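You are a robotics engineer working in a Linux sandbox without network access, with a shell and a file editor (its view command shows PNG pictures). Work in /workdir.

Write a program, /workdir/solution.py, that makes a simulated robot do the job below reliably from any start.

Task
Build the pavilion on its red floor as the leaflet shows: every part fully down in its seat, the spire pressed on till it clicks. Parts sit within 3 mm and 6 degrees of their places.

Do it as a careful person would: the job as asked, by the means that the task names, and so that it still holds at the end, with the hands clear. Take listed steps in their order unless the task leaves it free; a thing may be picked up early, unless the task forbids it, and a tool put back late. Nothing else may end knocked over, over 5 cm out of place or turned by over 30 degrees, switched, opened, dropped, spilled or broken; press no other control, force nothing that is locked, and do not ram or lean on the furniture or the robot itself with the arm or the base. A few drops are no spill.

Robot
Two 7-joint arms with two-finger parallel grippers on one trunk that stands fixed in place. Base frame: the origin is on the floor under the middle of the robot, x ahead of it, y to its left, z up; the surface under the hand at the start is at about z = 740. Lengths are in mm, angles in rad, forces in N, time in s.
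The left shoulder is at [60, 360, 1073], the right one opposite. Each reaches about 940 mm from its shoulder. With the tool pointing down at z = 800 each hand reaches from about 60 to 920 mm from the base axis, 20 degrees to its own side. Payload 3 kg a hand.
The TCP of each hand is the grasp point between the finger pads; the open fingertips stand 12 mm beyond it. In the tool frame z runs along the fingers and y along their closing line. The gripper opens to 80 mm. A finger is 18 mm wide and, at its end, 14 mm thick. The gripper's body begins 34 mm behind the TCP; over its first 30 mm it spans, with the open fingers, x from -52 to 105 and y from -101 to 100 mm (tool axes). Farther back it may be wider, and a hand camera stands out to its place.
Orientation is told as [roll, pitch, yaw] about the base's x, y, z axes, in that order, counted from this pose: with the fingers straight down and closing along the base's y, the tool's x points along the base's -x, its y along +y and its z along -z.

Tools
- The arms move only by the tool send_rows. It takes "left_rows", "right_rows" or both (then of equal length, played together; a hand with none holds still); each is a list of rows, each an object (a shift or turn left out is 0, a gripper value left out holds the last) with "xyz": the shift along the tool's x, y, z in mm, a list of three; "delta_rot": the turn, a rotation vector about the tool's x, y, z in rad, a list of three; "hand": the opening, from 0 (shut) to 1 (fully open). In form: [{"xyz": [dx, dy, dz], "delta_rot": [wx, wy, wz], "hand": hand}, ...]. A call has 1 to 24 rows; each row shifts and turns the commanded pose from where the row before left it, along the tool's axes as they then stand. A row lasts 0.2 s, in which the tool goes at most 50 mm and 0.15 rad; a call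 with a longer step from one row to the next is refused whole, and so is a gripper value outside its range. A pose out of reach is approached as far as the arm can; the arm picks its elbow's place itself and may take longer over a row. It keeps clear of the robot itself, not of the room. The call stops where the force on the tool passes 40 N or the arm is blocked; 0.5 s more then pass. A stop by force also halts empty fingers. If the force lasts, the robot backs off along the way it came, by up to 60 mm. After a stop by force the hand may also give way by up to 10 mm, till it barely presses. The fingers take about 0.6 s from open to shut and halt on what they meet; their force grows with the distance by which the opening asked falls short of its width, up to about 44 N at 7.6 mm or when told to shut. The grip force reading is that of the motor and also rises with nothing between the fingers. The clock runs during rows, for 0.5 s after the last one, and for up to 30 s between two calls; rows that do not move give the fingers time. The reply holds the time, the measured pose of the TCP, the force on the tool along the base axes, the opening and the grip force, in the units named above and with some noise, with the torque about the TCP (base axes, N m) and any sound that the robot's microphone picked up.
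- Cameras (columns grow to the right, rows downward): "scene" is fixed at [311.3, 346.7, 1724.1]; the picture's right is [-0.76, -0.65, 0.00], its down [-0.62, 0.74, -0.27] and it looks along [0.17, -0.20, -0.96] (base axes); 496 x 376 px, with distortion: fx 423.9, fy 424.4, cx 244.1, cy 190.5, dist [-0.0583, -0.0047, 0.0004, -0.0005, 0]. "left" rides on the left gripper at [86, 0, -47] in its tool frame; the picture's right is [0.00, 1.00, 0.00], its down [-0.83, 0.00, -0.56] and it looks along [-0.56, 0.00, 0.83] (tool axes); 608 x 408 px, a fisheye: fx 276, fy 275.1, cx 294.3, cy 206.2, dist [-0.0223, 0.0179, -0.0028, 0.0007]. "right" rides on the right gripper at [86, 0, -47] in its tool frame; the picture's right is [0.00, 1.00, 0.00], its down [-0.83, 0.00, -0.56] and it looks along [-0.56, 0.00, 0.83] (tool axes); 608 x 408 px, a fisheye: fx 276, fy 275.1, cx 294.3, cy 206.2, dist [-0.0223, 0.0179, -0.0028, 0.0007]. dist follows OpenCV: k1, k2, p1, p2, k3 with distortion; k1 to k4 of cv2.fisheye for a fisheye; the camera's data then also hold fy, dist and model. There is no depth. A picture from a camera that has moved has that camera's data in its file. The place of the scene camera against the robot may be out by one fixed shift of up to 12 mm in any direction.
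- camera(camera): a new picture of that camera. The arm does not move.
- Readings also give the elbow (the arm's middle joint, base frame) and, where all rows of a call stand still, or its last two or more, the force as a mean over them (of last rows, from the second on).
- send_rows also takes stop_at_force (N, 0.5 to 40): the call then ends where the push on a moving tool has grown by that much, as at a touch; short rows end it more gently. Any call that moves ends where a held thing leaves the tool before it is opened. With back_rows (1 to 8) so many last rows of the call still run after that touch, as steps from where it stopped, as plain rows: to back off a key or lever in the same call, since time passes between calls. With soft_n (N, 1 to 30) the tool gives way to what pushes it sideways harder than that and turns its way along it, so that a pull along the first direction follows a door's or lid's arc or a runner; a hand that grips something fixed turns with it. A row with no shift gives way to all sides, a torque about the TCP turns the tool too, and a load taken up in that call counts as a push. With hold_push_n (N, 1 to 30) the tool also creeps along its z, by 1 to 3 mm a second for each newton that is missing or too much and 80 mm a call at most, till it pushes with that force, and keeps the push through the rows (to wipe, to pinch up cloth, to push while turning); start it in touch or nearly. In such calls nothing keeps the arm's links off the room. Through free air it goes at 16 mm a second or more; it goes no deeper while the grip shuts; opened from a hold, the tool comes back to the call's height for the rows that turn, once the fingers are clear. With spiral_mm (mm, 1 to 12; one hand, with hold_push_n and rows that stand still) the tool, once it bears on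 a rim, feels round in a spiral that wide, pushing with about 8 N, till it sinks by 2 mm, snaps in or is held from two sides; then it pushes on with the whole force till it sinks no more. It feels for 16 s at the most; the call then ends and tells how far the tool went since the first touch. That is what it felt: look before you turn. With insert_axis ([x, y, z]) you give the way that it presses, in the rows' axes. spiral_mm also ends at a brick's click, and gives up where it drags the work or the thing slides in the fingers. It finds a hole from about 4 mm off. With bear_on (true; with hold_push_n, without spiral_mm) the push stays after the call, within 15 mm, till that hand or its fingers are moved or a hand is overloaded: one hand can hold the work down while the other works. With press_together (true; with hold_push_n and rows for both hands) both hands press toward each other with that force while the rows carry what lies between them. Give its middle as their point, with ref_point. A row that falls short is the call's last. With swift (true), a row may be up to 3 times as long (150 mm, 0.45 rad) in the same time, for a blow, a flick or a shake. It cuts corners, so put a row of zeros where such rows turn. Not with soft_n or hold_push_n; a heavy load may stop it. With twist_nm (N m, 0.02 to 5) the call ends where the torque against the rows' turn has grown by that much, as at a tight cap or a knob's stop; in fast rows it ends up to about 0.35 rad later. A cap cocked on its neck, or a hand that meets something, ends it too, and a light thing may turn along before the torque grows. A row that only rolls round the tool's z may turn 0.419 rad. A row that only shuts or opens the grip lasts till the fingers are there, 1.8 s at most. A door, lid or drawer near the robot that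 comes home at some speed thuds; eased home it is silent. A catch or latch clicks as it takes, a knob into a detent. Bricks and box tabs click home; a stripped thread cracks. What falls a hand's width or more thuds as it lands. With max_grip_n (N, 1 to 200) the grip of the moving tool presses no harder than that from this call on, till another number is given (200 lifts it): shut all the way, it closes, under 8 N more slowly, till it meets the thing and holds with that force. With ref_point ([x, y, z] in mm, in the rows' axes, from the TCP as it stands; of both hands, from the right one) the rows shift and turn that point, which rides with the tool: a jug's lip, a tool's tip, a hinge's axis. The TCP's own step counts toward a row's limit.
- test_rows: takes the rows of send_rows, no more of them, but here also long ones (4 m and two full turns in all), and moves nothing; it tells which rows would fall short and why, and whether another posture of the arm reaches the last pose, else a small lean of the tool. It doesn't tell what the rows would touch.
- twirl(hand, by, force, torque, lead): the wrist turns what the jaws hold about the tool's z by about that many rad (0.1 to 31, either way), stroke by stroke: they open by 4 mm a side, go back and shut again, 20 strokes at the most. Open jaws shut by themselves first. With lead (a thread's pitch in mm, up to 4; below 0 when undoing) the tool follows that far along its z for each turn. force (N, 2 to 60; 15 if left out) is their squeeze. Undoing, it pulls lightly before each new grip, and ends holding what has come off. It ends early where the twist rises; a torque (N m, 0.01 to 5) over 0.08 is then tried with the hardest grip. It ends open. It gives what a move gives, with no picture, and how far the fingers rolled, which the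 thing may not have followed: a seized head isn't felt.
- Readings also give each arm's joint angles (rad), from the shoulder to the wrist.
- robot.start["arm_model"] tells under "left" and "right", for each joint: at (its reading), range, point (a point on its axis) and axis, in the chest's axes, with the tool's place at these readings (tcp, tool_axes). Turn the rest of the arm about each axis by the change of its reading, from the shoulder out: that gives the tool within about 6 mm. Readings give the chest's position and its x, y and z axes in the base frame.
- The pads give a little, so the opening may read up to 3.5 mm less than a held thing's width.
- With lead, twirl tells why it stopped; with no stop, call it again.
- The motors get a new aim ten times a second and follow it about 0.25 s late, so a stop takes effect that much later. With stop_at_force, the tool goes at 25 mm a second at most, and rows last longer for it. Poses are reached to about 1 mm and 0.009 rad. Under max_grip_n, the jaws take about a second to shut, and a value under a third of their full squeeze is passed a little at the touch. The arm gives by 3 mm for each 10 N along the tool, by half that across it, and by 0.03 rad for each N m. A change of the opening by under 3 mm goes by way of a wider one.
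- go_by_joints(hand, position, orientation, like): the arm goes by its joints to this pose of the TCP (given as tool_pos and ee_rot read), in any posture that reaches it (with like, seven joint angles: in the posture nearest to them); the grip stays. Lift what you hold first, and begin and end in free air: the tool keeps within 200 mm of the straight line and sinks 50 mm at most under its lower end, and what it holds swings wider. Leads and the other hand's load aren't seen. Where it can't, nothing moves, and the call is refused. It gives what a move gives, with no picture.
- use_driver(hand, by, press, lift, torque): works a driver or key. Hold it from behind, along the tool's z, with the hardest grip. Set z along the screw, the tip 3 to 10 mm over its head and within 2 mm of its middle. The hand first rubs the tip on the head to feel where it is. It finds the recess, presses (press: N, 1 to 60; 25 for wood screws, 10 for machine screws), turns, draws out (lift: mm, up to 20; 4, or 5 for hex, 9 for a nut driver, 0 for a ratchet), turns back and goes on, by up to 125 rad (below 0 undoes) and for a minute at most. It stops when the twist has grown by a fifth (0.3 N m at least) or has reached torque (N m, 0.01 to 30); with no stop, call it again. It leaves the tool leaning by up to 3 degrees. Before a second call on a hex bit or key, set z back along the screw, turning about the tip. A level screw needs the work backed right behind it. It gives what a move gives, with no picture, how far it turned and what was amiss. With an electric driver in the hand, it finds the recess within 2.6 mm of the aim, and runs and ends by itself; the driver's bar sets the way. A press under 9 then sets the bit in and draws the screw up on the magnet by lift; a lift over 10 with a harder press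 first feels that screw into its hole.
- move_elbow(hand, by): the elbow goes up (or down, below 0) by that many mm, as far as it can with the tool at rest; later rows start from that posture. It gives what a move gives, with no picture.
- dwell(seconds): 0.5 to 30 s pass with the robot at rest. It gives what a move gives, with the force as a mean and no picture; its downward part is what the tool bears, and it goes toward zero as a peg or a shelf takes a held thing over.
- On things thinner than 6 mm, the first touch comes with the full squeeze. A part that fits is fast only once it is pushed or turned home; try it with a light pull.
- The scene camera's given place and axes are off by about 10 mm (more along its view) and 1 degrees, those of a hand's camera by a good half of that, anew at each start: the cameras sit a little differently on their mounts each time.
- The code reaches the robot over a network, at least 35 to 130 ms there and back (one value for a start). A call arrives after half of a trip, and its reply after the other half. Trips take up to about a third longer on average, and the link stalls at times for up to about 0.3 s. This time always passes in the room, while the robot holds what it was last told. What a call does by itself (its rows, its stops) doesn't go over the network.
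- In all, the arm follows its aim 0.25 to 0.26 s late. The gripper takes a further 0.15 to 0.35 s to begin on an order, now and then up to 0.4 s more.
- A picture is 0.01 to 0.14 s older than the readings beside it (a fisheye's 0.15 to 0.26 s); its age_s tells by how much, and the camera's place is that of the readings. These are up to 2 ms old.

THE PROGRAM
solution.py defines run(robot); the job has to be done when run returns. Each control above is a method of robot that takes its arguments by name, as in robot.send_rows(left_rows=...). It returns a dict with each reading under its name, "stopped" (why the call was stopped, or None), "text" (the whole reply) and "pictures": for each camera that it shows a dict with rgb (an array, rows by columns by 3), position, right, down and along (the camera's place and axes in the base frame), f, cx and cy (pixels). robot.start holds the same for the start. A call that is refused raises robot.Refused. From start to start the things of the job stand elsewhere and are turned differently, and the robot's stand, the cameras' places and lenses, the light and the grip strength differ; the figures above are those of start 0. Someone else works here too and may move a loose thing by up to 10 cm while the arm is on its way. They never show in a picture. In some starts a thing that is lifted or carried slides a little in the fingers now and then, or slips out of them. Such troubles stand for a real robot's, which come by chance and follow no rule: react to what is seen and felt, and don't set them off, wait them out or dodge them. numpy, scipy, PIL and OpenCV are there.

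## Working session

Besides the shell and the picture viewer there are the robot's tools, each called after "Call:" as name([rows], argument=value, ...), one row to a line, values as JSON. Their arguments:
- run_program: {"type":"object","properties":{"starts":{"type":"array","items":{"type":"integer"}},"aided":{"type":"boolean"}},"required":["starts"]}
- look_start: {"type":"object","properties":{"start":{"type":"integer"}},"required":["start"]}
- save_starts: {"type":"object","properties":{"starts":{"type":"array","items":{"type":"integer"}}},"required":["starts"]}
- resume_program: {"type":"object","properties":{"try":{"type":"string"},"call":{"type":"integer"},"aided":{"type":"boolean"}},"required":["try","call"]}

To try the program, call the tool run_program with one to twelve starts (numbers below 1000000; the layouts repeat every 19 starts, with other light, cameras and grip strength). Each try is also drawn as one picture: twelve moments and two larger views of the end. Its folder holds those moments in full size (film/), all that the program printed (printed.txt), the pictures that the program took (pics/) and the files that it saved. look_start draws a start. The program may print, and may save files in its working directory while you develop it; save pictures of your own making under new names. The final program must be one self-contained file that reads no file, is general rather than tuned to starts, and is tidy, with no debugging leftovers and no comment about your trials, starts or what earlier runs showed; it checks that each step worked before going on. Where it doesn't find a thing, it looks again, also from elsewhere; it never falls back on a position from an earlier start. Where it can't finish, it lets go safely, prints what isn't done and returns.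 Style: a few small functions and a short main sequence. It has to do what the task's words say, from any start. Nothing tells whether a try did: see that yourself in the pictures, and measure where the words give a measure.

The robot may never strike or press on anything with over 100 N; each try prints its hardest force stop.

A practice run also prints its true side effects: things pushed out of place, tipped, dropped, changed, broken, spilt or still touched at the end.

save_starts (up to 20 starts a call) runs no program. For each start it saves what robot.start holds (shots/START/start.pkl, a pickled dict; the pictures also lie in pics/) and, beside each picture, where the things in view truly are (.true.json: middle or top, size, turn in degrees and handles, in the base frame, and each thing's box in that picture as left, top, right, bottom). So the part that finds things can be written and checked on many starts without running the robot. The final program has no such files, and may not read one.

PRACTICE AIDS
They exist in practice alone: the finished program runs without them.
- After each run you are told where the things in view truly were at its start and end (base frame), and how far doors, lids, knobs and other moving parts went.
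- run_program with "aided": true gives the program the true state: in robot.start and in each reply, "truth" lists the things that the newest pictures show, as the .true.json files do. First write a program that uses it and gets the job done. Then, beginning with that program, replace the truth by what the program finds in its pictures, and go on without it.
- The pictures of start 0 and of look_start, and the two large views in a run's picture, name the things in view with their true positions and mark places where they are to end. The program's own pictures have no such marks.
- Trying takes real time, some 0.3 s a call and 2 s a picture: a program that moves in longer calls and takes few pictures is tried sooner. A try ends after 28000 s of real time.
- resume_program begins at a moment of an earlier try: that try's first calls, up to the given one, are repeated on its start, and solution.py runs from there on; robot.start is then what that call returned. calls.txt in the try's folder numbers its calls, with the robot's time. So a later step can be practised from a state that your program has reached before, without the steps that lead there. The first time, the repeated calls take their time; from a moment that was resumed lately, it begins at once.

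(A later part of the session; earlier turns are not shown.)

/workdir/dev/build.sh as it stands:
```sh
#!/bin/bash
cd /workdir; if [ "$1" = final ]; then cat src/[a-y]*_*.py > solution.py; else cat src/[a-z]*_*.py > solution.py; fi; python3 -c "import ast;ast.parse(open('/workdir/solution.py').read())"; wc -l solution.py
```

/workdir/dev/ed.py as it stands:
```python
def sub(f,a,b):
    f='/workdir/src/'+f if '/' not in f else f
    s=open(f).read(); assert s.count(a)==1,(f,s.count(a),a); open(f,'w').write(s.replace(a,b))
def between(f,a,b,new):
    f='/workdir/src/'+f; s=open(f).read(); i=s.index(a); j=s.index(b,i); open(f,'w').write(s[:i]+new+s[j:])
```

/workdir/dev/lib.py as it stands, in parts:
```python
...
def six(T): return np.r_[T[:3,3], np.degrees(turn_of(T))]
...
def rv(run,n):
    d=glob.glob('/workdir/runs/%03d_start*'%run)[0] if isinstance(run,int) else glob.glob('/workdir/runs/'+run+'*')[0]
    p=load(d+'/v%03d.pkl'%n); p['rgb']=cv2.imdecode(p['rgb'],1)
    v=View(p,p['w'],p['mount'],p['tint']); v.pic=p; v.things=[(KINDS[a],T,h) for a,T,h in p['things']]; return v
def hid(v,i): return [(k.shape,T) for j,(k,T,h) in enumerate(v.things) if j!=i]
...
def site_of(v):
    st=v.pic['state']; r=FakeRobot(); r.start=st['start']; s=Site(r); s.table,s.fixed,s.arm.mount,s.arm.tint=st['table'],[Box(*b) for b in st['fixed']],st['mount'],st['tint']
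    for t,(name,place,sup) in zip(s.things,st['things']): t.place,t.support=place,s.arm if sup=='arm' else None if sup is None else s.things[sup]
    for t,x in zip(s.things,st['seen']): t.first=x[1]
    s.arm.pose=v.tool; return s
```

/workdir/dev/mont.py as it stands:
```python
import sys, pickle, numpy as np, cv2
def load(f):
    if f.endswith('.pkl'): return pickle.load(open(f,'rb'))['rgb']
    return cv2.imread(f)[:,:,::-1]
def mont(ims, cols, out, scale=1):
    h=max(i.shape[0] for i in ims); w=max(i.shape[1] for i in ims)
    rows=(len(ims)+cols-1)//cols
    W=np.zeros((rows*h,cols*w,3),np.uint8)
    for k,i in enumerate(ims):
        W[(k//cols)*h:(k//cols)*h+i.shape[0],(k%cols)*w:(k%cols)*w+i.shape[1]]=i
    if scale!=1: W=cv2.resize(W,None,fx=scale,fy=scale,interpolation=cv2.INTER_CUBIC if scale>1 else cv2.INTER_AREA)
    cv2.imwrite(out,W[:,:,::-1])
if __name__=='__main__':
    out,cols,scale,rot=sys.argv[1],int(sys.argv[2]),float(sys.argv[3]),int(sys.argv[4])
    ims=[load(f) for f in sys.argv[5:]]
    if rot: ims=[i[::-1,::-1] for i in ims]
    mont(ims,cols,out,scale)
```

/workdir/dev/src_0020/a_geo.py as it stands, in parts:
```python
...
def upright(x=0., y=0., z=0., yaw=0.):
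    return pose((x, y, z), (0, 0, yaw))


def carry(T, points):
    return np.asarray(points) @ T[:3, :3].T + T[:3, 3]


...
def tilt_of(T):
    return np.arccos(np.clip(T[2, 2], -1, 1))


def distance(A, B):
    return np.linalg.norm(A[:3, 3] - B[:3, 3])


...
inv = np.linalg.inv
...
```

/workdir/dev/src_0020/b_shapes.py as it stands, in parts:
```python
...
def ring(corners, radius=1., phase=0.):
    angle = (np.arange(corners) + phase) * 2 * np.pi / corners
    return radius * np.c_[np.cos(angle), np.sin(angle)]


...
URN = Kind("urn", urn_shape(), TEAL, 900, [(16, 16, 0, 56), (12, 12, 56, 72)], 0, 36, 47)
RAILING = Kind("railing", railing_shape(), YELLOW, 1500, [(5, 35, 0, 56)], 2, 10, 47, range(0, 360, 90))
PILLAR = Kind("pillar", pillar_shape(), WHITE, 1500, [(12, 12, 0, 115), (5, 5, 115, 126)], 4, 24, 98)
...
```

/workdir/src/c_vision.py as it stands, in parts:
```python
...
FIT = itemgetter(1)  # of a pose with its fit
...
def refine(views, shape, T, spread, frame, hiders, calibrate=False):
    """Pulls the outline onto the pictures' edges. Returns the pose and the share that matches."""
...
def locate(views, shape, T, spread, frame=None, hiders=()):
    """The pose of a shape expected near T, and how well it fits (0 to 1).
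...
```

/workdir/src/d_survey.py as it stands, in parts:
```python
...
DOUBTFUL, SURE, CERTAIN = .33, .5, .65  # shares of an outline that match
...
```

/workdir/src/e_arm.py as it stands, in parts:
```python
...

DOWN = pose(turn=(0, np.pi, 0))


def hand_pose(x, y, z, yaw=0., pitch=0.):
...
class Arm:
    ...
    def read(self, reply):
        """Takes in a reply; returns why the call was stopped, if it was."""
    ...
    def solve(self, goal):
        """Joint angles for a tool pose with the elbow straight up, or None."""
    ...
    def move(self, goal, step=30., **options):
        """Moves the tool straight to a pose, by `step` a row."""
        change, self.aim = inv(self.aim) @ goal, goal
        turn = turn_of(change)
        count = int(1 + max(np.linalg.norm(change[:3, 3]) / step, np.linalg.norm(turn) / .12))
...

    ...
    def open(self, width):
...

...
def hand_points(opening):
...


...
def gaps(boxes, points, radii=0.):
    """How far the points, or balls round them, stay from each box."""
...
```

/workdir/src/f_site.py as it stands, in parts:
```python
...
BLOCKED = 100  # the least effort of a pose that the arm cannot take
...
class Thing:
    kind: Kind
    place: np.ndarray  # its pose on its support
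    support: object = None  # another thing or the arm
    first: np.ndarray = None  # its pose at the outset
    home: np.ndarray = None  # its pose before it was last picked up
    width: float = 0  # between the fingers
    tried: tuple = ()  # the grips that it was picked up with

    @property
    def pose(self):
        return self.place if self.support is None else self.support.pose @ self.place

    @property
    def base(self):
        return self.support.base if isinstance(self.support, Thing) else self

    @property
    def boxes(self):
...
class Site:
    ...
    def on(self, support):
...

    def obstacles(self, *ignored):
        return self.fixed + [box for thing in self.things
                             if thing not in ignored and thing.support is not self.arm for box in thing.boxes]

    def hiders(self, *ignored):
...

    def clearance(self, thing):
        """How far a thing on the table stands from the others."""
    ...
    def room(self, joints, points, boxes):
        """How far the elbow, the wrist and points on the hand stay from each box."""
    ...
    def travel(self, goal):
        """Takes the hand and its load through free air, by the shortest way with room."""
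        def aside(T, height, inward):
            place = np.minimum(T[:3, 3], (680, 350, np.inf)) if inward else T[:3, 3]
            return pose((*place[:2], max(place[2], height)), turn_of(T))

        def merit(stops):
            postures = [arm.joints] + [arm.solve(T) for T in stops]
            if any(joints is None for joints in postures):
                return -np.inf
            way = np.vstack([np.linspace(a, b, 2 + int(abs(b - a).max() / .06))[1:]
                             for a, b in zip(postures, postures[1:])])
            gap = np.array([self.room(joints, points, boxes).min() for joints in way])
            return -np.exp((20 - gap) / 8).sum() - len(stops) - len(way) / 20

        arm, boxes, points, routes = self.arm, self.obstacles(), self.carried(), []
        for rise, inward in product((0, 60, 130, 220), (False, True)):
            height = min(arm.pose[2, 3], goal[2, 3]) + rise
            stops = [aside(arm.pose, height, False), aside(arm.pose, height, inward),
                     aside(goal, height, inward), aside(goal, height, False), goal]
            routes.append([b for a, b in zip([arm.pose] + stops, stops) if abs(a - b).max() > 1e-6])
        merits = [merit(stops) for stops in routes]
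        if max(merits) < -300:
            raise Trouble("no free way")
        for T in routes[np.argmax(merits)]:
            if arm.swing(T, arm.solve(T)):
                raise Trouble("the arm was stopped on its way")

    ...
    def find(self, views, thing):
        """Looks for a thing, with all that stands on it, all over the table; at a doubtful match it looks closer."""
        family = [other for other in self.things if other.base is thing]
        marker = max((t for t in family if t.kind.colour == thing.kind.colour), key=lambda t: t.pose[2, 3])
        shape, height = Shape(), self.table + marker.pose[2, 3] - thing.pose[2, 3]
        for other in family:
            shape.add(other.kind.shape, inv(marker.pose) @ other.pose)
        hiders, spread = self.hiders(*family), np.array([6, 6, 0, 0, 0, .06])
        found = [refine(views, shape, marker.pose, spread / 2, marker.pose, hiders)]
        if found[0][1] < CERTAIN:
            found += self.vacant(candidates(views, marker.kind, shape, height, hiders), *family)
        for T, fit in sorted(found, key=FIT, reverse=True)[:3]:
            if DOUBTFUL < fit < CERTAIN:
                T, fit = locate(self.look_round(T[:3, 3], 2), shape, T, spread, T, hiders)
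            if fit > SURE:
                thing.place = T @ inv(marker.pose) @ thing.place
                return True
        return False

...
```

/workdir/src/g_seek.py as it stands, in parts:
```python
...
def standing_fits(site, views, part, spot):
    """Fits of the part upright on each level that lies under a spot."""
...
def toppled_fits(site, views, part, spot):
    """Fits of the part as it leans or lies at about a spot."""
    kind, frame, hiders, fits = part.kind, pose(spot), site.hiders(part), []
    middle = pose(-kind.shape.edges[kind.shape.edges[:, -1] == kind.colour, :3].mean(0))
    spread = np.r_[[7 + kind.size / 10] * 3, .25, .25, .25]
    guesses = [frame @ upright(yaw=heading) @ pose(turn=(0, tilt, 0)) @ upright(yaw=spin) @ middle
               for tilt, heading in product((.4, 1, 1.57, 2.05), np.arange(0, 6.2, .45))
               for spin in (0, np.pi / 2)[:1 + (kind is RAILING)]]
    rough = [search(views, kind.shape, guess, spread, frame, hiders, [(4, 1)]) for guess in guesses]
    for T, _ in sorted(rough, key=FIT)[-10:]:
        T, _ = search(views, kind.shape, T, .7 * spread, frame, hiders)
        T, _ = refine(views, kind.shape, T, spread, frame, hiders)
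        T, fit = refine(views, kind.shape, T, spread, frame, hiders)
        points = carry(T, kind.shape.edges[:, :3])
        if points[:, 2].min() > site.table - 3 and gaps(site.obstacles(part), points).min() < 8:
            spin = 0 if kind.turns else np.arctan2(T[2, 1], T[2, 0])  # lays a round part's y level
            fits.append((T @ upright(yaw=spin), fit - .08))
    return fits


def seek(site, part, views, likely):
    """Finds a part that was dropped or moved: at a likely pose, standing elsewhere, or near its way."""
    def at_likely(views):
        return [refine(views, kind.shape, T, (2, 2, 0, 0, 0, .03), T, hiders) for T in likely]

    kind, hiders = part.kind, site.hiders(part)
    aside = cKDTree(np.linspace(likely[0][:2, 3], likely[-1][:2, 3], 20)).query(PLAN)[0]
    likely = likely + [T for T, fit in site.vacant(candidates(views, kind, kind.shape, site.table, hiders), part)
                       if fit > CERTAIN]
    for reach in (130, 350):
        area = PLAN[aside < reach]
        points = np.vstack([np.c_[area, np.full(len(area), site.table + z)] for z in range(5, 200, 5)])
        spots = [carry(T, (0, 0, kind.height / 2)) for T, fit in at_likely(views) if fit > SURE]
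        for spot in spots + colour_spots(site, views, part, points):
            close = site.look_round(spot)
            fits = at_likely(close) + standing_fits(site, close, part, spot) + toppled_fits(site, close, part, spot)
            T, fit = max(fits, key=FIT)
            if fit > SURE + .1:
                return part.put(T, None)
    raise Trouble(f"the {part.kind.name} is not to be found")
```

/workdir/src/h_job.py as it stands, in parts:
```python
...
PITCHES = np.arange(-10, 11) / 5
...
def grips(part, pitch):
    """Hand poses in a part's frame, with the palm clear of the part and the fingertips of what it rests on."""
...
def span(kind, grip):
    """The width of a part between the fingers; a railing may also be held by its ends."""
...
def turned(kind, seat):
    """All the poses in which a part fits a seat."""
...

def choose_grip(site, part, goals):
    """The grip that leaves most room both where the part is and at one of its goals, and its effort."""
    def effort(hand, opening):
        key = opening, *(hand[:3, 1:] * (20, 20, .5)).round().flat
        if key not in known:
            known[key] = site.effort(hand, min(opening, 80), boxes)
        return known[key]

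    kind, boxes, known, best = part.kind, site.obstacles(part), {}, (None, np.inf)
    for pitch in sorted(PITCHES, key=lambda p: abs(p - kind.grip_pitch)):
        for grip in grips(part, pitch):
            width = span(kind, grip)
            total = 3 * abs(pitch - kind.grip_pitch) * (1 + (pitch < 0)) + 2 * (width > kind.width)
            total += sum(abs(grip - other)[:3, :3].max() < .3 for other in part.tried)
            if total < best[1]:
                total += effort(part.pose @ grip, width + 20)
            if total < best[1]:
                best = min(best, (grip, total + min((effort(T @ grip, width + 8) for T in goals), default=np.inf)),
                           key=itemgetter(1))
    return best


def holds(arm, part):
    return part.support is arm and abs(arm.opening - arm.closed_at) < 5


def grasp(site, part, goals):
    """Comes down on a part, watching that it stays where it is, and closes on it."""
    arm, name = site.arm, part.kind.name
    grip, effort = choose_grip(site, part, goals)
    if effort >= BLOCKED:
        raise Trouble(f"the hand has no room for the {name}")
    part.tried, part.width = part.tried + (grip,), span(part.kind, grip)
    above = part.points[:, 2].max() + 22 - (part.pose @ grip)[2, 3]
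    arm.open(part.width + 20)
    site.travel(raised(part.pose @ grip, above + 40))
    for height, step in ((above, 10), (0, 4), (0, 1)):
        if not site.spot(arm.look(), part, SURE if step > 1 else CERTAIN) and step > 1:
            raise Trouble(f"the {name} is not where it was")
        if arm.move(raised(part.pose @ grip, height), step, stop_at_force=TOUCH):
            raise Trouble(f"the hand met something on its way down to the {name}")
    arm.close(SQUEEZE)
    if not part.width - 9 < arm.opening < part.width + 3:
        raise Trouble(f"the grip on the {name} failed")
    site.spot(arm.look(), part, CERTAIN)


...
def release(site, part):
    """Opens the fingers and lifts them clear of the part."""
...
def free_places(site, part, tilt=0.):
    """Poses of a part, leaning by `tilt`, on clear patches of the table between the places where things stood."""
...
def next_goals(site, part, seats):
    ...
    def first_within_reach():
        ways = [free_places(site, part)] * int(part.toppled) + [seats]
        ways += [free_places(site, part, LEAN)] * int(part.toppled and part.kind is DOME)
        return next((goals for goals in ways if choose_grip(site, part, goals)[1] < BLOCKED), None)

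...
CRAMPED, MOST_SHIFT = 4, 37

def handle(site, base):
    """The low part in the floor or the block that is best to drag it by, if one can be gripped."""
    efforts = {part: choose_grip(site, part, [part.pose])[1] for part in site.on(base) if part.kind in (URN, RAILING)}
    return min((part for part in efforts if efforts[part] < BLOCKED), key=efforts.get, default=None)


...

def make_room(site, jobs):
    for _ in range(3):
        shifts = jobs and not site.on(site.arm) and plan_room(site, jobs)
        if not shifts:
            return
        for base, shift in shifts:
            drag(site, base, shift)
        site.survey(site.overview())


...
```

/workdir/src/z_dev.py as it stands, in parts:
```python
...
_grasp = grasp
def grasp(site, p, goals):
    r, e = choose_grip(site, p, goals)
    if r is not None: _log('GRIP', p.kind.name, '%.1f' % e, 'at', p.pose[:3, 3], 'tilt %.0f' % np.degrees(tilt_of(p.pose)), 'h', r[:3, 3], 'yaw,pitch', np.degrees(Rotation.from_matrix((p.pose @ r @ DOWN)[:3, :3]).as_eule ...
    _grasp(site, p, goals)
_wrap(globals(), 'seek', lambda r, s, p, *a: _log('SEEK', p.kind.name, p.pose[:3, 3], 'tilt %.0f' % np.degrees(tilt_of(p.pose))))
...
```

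View /tmp/v/a.png

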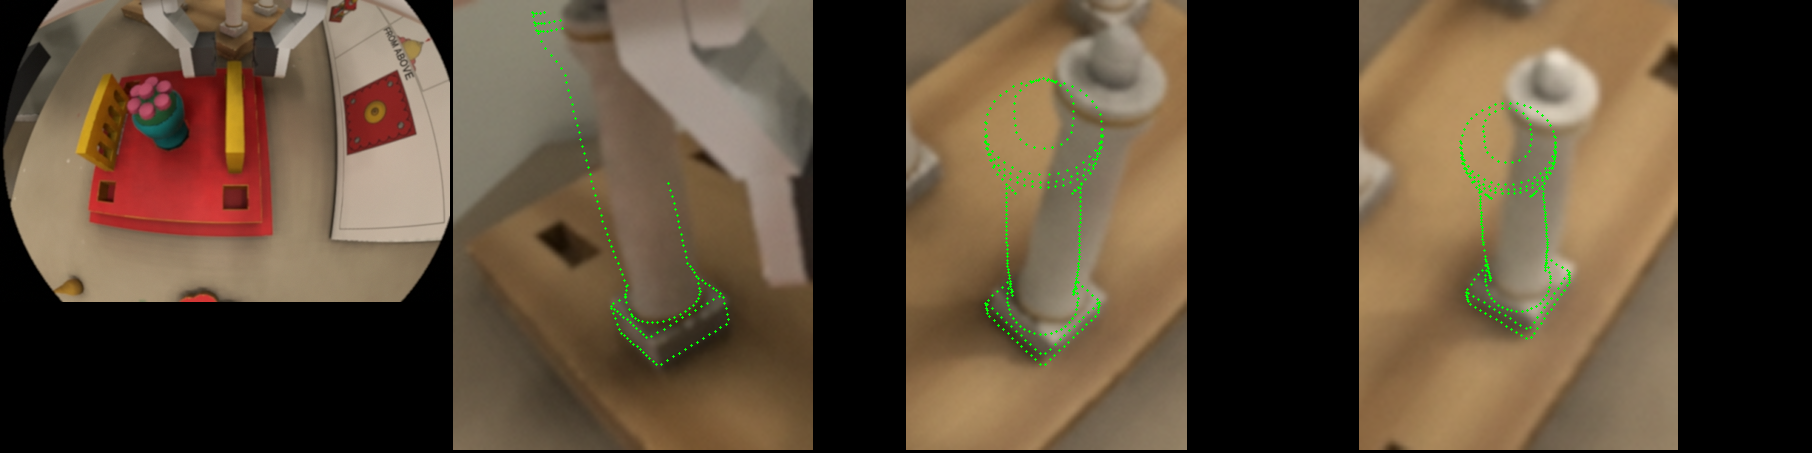

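```bash
cd /workdir && sed -n 1,86p runs/028_start59/log.txt | cut -c1-150 | grep -E "GRIP|swing|closed|spot r|ROOM|held|PROBE|REPLY" | sed -n 14,80p; cat > /tmp/a.py <<'E'
exec(open('/workdir/dev/lib.py').read())
v=rv('028_start59',49); i=9; T0=v.things[i][1]
ims=[]
for n in range(9,40):
    v=rv('028_start59',n); H=hid(v,i)
    F=pose(T0[:3,3]+(0,0,14))
    T,f=locate([v],PILLAR.shape,T0,np.array([2,2,2,.22,.22,.1]),F,H); _,f0=refine([v],PILLAR.shape,T0,[1,1,0,0,0,.03],F,H)
    s=site_of(v); g=gaps(s.things[i].boxes,carry(v.tool,hand_points(round(v.pic['w'])))).min()
    print(n,'%.2f %.2f'%(f0,f),T[:3,2],'tool',six(v.tool),'gap %.0f'%g)
E
python3 /tmp/a.py
```

```text
  82   swing [461.4 137.3 874. ] err 0.8
  93   closed 35.7 [ 0.   0.1 -0.3]
  96   v17 held urn
 100   swing [649.1 233.5 865. ] err 0.5
 100   v18 held urn
 104   v19 held urn
 106   v20 held urn
 109   PROBE F [-0.2  0.9  0.7] [0.4 0.7 0.6]
 111   REPLY the force on the tool changed by a [] F [ 0.   0.4 -0.3] w 35.7
 114 ROOM []
 114 GRIP railing 0.9 at [522.3 487.6 748. ] tilt 0 h [ 0.  0. 47.] yaw,pitch [-32.9  -0.   -0. ]
 119   swing [647.8 233.3 924.7] err 0.5
 121   swing [522.3 487.6 924.7] err 0.7
 122   swing [522.3 487.6 866. ] err 0.4
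 122   v22 spot railing 1.00 d [ 0.   0.3  0.   0.   0.  -0. ] [522.3 487.9 748. ]
 125   v23 spot railing 0.94 d [-0.3  0.1  0.   0.   0.  -0.1] [522. 488. 748.]
 128   v24 spot railing 0.91 d [-0.2  0.3  0.   0.   0.   0.2] [521.8 488.3 748. ]
 131   closed 9.5 [-0.2  0.6  0.3]
 131   v25 spot railing 0.94 d [ 0.  -0.4  0.   0.   0.  -0.2] [521.8 487.9 748. ]
 135   v26 held railing
 137   swing [522.2 488.  985. ] err 0.8
 139   swing [597.4 228.7 985. ] err 1.4
 140   swing [597.4 228.7 864.5] err 1.0
 140   v27 held railing
 143   v28 held railing
 146   v29 held railing
 148   PROBE F [0.6 0.5 0. ] [-0.2  0.2 -0.5]
 151   REPLY the force on the tool changed by a [] F [-0.2 -0.6  0.9] w 9.5
 154   v30 spot railing 0.97 d [-0.2  0.6  0.   0.   0.   0.4] [597.7 229.1 753. ]
 154 ROOM []
 154 GRIP railing 2.8 at [561.4 548.  748. ] tilt 0 h [ 0. -0. 47.] yaw,pitch [-32.9  11.5   0. ]
 158   swing [597.5 229.1 909.4] err 0.6
 160   swing [561.4 548.  909.4] err 0.6
 161   swing [561.4 548.  866. ] err 0.6
 161   v31 spot railing 0.98 d [ 0.2  0.1  0.   0.   0.  -0.2] [561.6 548.1 748. ]
 164   v32 spot railing 0.92 d [0.  0.2 0.  0.  0.  0.1] [561.6 548.3 748. ]
 167   v33 spot railing 0.96 d [-0.1 -0.1  0.   0.   0.   0.1] [561.6 548.2 748. ]
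 171   closed 9.6 [0.5 0.  0.8]
 171   v34 spot railing 0.95 d [-0.   0.5  0.   0.   0.   0.2] [561.6 548.8 748. ]
 174   v35 held railing
 177   swing [560.9 547.9 915.4] err 0.9
 179   swing [560.9 350.  915.4] err 1.2
 184   swing [680.  239.5 915.4] err 0.5
 184   swing [701.6 239.5 915.4] err 0.6
 185   swing [701.6 239.5 865.1] err 0.5
 185   v36 held railing
9 0.43 0.56 [0.07 0.23 0.97] tool [ 446.19   84.45  900.19 -108.81  143.36    0.02] gap 325
10 0.66 0.68 [-0.03 -0.04  1.  ] tool [ 405.76  137.86  899.68   -0.   -179.96    0.08] gap 256
11 0.57 0.69 [-0.21 -0.34  0.92] tool [ 444.88    7.35  900.42   -0.01 -179.98    0.08] gap 347
12 0.00 0.00 [0. 0. 1.] tool [ 499.86   61.9   900.33 -127.13 -127.4     0.29] gap 277
13 0.00 0.00 [0. 0. 1.] tool [ 460.85  137.87  874.19  -47.56 -173.42    0.01] gap 220
14 0.00 0.00 [0. 0. 1.] tool [ 461.52  137.51  834.28  -47.63 -173.39   -0.01] gap 214
15 0.00 0.00 [0. 0. 1.] tool [461.37 138.09 786.86  47.62 173.29  -0.01] gap 213
16 0.00 0.00 [0. 0. 1.] tool [ 461.2   136.93  787.04  -47.62 -173.37   -0.03] gap 214
17 0.00 0.00 [0. 0. 1.] tool [ 461.31  137.45  847.54  -47.6  -173.37   -0.02] gap 216
18 0.00 0.00 [0. 0. 1.] tool [ 648.56  233.18  865.35  -82.07 -159.93   -0.41] gap 100
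19 0.00 0.00 [0. 0. 1.] tool [ 647.76  233.6   830.04  -82.07 -159.93   -0.46] gap 93
20 0.00 0.00 [0. 0. 1.] tool [ 648.95  234.19  819.03  -82.08 -159.92   -0.44] gap 92
21 0.00 0.00 [0. 0. 1.] tool [ 647.67  233.28  864.56  -82.05 -159.94   -0.4 ] gap 100
22 0.81 0.82 [-0.01  0.    1.  ] tool [ 521.92  487.43  865.84  -50.72 -172.67    0.14] gap 38
23 0.79 0.80 [-0.04  0.03  1.  ] tool [ 521.2   487.7   826.22  -51.47 -172.43    0.16] gap 21
24 0.91 0.92 [-0.01  0.01  1.  ] tool [ 521.19  487.73  795.55  -50.99 -172.54   -0.3 ] gap 21
25 0.88 0.97 [0.03 0.09 1.  ] tool [ 521.48  487.84  794.52  -50.98 -172.52   -0.3 ] gap 21
26 1.00 1.00 [-0.01  0.    1.  ] tool [ 522.19  487.95  855.01  -50.97 -172.52   -0.31] gap 31
27 0.00 0.00 [0. 0. 1.] tool [596.76 228.69 864.39 120.56 133.61   0.16] gap 95
28 0.00 0.00 [0. 0. 1.] tool [597.33 228.49 828.68 120.59 133.6    0.15] gap 88
29 0.00 0.00 [0. 0. 1.] tool [596.84 228.8  818.47 120.59 133.62   0.15] gap 88
30 0.00 0.00 [0. 0. 1.] tool [597.25 229.19 849.48 120.57 133.61   0.15] gap 90
31 0.80 0.88 [-0.03 -0.01  1.  ] tool [ 560.85  547.44  865.97  -47.85 -161.85   -5.04] gap 47
32 0.00 0.00 [0. 0. 1.] tool [ 561.18  548.27  826.18  -47.81 -161.87   -5.05] gap 33
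33 0.00 0.00 [0. 0. 1.] tool [ 562.97  546.8   794.84  -47.95 -161.83   -4.32] gap 24
34 0.78 0.80 [-0.    0.01  1.  ] tool [ 561.94  548.25  795.08  -48.02 -162.31   -5.07] gap 26
35 0.79 0.87 [-0.03  0.09  1.  ] tool [ 560.92  547.93  855.38  -48.03 -162.3    -5.05] gap 43
36 0.00 0.00 [0. 0. 1.] tool [ 701.16  239.53  865.53  127.3  -115.19   12.03] gap 152
37 0.00 0.00 [0. 0. 1.] tool [ 701.25  239.82  830.43  127.3  -115.19   12.03] gap 146
38 0.00 0.00 [0. 0. 1.] tool [ 701.43  239.71  818.32  127.29 -115.17   12.02] gap 144
39 0.00 0.00 [0. 0. 1.] tool [ 700.51  239.21  848.82  127.3  -115.16   12.01] gap 149
```

```bash
cd /workdir && python3 - <<'E'
exec(open('dev/ed.py').read())
between('f_site.py','        def merit(stops):','        arm, boxes, points, routes','''        def merit(stops):
            postures = [arm.joints] + [arm.solve(T) for T in stops]
            if any(joints is None for joints in postures):
                return -np.inf
            way = np.vstack([np.linspace(a, b, 2 + int((abs(b - a) * LEVERS).max() / 15))[1:]
                             for a, b in zip(postures, postures[1:])])
            gap = np.min([self.room(joints, points, boxes) for joints in way], 0)
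            return -np.exp((30 - gap) / 6).sum() - len(stops) - len(way) / 30

''')
sub('f_site.py','if max(merits) < -300:','if max(merits) < -1000:')
sub('e_arm.py','DOWN = pose(turn=(0, np.pi, 0))\n','DOWN = pose(turn=(0, np.pi, 0))\nLEVERS = np.array([650, 650, 400, 550, 250, 300, 110])  # how far the hand goes as each joint turns\n')
sub('f_site.py','''    @property
    def boxes(self):''','''    @property
    def boxes(self):''')
sub('f_site.py','''    def obstacles(self, *ignored):''','''    def family(self, base):
        return [thing for thing in self.things if thing.base is base]

    def obstacles(self, *ignored):''')
sub('f_site.py','family = [other for other in self.things if other.base is thing]','family = self.family(thing)')
between('h_job.py','def choose_grip(','def holds(','''def choose_grip(site, part, goals, towed=()):
    """The grip that leaves most room both where the part is and at one of its goals, and its effort."""
    def effort(hand, opening, boxes):
        key = opening, *(hand[:3, 1:] * (20, 20, .5)).round().flat
        if key not in known:
            known[key] = site.effort(hand, min(opening, 80), boxes)
        return known[key]

    kind, known, best = part.kind, {}, (None, np.inf)
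    here, there = site.obstacles(part), site.obstacles(part, *towed)
    for pitch in sorted(PITCHES, key=lambda p: abs(p - kind.grip_pitch)):
        for grip in grips(part, pitch):
            width = span(kind, grip)
            total = 3 * abs(pitch - kind.grip_pitch) * (1 + (pitch < 0)) + 2 * (width > kind.width)
            total += sum(abs(grip - other)[:3, :3].max() < .3 for other in part.tried)
            if total < best[1]:
                total += effort(part.pose @ grip, width + 20, here)
            if total < best[1]:
                total += min((effort(T @ grip, width + 8, there) for T in goals), default=np.inf)
                best = min(best, (grip, total), key=itemgetter(1))
    return best


''')
sub('h_job.py','''def grasp(site, part, goals):''','''def grasp(site, part, goals, towed=()):''')
sub('h_job.py','''    grip, effort = choose_grip(site, part, goals)
''','''    grip, effort = choose_grip(site, part, goals, towed)
''')
between('h_job.py','def handle(site','def make_room','''def handle(site, base, shift=(0, 0, 0)):
    """The low part in the floor or the block that is best to drag it by, if one can be gripped."""
    efforts = {part: choose_grip(site, part, [pose(shift) @ part.pose], site.family(base))[1]
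               for part in site.on(base) if part.kind in (URN, RAILING)}
    return min((part for part in efforts if efforts[part] < BLOCKED), key=efforts.get, default=None)


def plan_room(site, jobs):
    """Small shifts of the floor and the block that leave the hand room for the jobs."""
    def strain(shifts):
        moved, total = [(base, shift) for base, shift in zip(bases, shifts) if shift.any()], np.inf
        for base, shift in moved:
            base.place = pose(shift) @ base.place
        if all(distance(base.pose, base.first) < MOST_SHIFT for base, _ in moved):
            total = sum(1 + np.linalg.norm(shift) / 25 + np.exp(1 - site.clearance(base) / 3) for base, shift in moved)
            total += sum(choose_grip(site, part, turned(part.kind, support.pose @ seat))[1]
                         for part, support, seat in jobs)
        for base, shift in moved:
            base.place = inv(pose(shift)) @ base.place
        return total

    bases = [base for base in (site.floor, site.block) if handle(site, base)]
    steps = [np.outer(which, (*step, 0)) for which in product((0, 1), repeat=len(bases)) if any(which)
             for length in (10, 28) for step in ring(8, length)]
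    shifts = np.zeros((len(bases), 3))
    least = strain(shifts)
    while steps and least > CRAMPED:
        ranked = sorted(((s, strain(s)) for s in shifts + steps), key=itemgetter(1))
        best = next(((s, total) for s, total in ranked if total < least
                     and all(handle(site, base, shift) for base, shift in zip(bases, s))), None)
        if best is None:
            break
        shifts, least = best
    return [(base, shift) for base, shift in zip(bases, shifts) if shift.any()]


def drag(site, base, shift):
    """Slides the floor or the block over the table by a part that stands in it."""
    arm, part = site.arm, handle(site, base, shift)
    if part:
        grasp(site, part, [pose(shift) @ part.pose], site.family(base))
        before, part.tried = arm.pose, ()
        arm.move(pose(shift) @ arm.aim, 3, stop_at_force=15)
        base.place = pose((*(arm.pose - before)[:2, 3], 0)) @ base.place
        release(site, part)


''')
sub('z_dev.py','''def grasp(site, p, goals):
    r, e = choose_grip(site, p, goals)''','''def grasp(site, p, goals, towed=()):
    r, e = choose_grip(site, p, goals, towed)''')
sub('z_dev.py','    _grasp(site, p, goals)','    _grasp(site, p, goals, towed)')
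E
cat > /tmp/a.py <<'E'
exec(open('/workdir/dev/lib.py').read())
v=rv('028_start59',35); s=site_of(v); a=s.arm; a.opening=np.array(v.pic['w']); a.joints=a.solve(a.pose)
def sw(T,j,*x): print('  ->',T[:3,3])
a.swing=sw
g=rv('028_start59',36).tool; t0=time.time(); s.travel(g); print(time.time()-t0)
E
python3 /tmp/a.py; python3 dev/t20.py 028_start57:19
```

```text
  -> [560.92 547.93 985.38]
  -> [701.16 239.53 985.38]
  -> [701.16 239.53 865.53]
0.925429105758667
028_start57:19 DRAG block [ 20. -20.] c29 ra 0.9 ra 2.1@0.2 pi 0.1 pi 0.1 pi 0.0 pi 0.0 ro 0.1 do 0.6@0.6 sp 0.9 43s
```

```bash
cd /workdir && python3 - <<'E'
exec(open('dev/ed.py').read())
between('g_seek.py','    def at_likely(views):','    kind, hiders = part.kind','''    def at_likely(views, lean=0.):
        return [locate(views, kind.shape, T, (2, 2, 10 * lean, lean, lean, .05), T @ upright(z=kind.depth), hiders)
                for T in likely]

''')
sub('g_seek.py','''            fits = at_likely(close) + standing_fits(site, close, part, spot) + toppled_fits(site, close, part, spot)
            T, fit = max(fits, key=FIT)
''','''            askew = at_likely(close, .22) + toppled_fits(site, close, part, spot)
            fits = at_likely(close) + standing_fits(site, close, part, spot) + [(T, fit - .08) for T, fit in askew]
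            T, fit = max(fits, key=FIT)
''')
sub('g_seek.py','fits.append((T @ upright(yaw=spin), fit - .08))','fits.append((T @ upright(yaw=spin), fit))')
sub('g_seek.py','if fit > SURE + .1:','if fit > SURE + .05:')
sub('h_job.py','ways = [free_places(site, part)] * int(part.toppled) + [seats]','ways = [free_places(site, part)] * int(tilt_of(part.pose) > .5) + [seats]')
E
cat > /tmp/a.py <<'E'
exec(open('/workdir/dev/lib.py').read())
V=[rv('028_start59',n) for n in (58,59,60)]; s=site_of(V[0]); p=s.things[9]; H=s.hiders(p)
for lean in (0,.22):
    T,f=locate(V,PILLAR.shape,p.pose,(2,2,10*lean,lean,lean,.05),p.pose@upright(z=15),H); print(f,six(T),T[:3,2])
E
python3 /tmp/a.py; grep -h -E "standing_fits|toppled_fits|SEEK" runs/02[468]*/log.txt | cut -c1-120 | awk '{print $2,$(NF>6?6:3),$7,$8}' | paste - - - | head -30
```

```text
0.2576043065383995 [ 594.47  436.32  748.     -0.     -0.   -122.52] [0. 0. 1.]
0.6253152060962773 [ 592.18  441.86  749.04   -6.58   11.29 -123.43] [ 0.16 -0.1   0.98]
standing_fits ('0.98', '[746.9 -25.6	toppled_fits [91,  	SEEK 738.6] tilt 0
standing_fits ('0.36', '[604.1 18.4	toppled_fits ('0.77', '[599.5 6.7	SEEK 749.6] tilt 108
standing_fits ('0.43', '[602.1 13.7	toppled_fits ('0.76', '[599.4 6.9	SEEK 749.8] tilt 108
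standing_fits ('0.48', '[602.4 12.9	toppled_fits ('0.78', '[599.4 6.8	SEEK 749.9] tilt 108
standing_fits ('0.45', '[602.6 12.8	toppled_fits ('0.77', '[599.4 6.7	SEEK 749.6] tilt 108
standing_fits ('0.44', '[602.5 13.2	toppled_fits ('0.77', '[599.6 6.8	SEEK 749.5] tilt 108
standing_fits ('0.23', '[559.8 306.9	toppled_fits ('0.84', '[563.0 296.7	SEEK 754.4] tilt 85
standing_fits ('0.20', '[463.1 263.2	toppled_fits ('0.82', '[472.2 228.1	SEEK 754.3] tilt 86
standing_fits ('0.20', '[463.0 263.3	toppled_fits ('0.82', '[472.1 228.1	SEEK 754.2] tilt 86
standing_fits ('0.24', '[463.1 263.5	toppled_fits ('0.83', '[472.1 228.2	SEEK 754.3] tilt 85
standing_fits ('0.22', '[463.0 263.3	toppled_fits ('0.80', '[471.6 228.3	SEEK 754.8] tilt 85
standing_fits ('0.20', '[462.6 263.4	toppled_fits ('0.82', '[471.8 227.9	SEEK 754.6] tilt 86
standing_fits ('0.21', '[461.5 260.0	toppled_fits ('0.81', '[471.9 227.6	SEEK 754. ] tilt
standing_fits ('0.93', '[632.3 -16.4	toppled_fits ('0.90', '[632.6 -16.4	SEEK 740. ] tilt
standing_fits ('0.30', '[591.9 46.3	toppled_fits ('0.87', '[583.5 30.6	SEEK 775. ] tilt
standing_fits ('0.32', '[581.0 -33.5	toppled_fits ('0.90', '[575.3 -48.4	SEEK 775.4] tilt 121
standing_fits ('0.74', '[538.7 -24.6	toppled_fits [125,  	SEEK 740. ] tilt
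standing_fits ('0.29', '[681.0 -75.7	toppled_fits [86,  	standing_fits ('0.31', '[699.5 -101.0
toppled_fits ('0.17', '[686.2 -100.0	standing_fits 52.2 740.0|0.0 0.0	toppled_fits 83.8 829.2|146.3 -34.0
standing_fits ('0.08', '[577.3 44.3	toppled_fits ('0.18', '[562.8 43.6	standing_fits ('0.75', '[340.2 112.2
toppled_fits [95,  	SEEK 740. ] tilt	standing_fits ('0.47', '[472.1 379.4
toppled_fits ('0.84', '[472.0 380.4	SEEK 748. ] tilt	standing_fits ('0.51', '[471.9 379.7
toppled_fits ('0.85', '[472.2 380.7	SEEK 748. ] tilt	standing_fits ('0.59', '[471.9 379.8
toppled_fits ('0.83', '[472.0 380.8	SEEK 748. ] tilt	standing_fits ('0.55', '[471.9 380.0
toppled_fits ('0.83', '[472.0 380.7	SEEK 748. ] tilt	standing_fits ('0.58', '[471.9 379.9
toppled_fits ('0.84', '[472.0 380.8	SEEK 748. ] tilt	standing_fits ('0.53', '[471.9 379.8
toppled_fits ('0.84', '[472.1 380.4	SEEK 748. ] tilt	standing_fits ('0.55', '[471.9 379.8
toppled_fits ('0.83', '[471.8 380.6	SEEK 748. ] tilt	standing_fits ('0.23', '[600.9 430.1
toppled_fits ('0.34', '[593.0 441.3	standing_fits ('0.19', '[333.3 524.0	toppled_fits [61,  
standing_fits 594.2 740.0|0.0 0.0	toppled_fits 476.8 755.2|-54.4 73.6	standing_fits ('0.18', '[326.6 408.1
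```

```bash
cd /workdir && sed -i 's/if fit > SURE + .05:/if fit > SURE:/' src/g_seek.py && dev/build.sh && python3 -m pyflakes solution.py 2>/dev/null | head
```

```text
1505 solution.py
```

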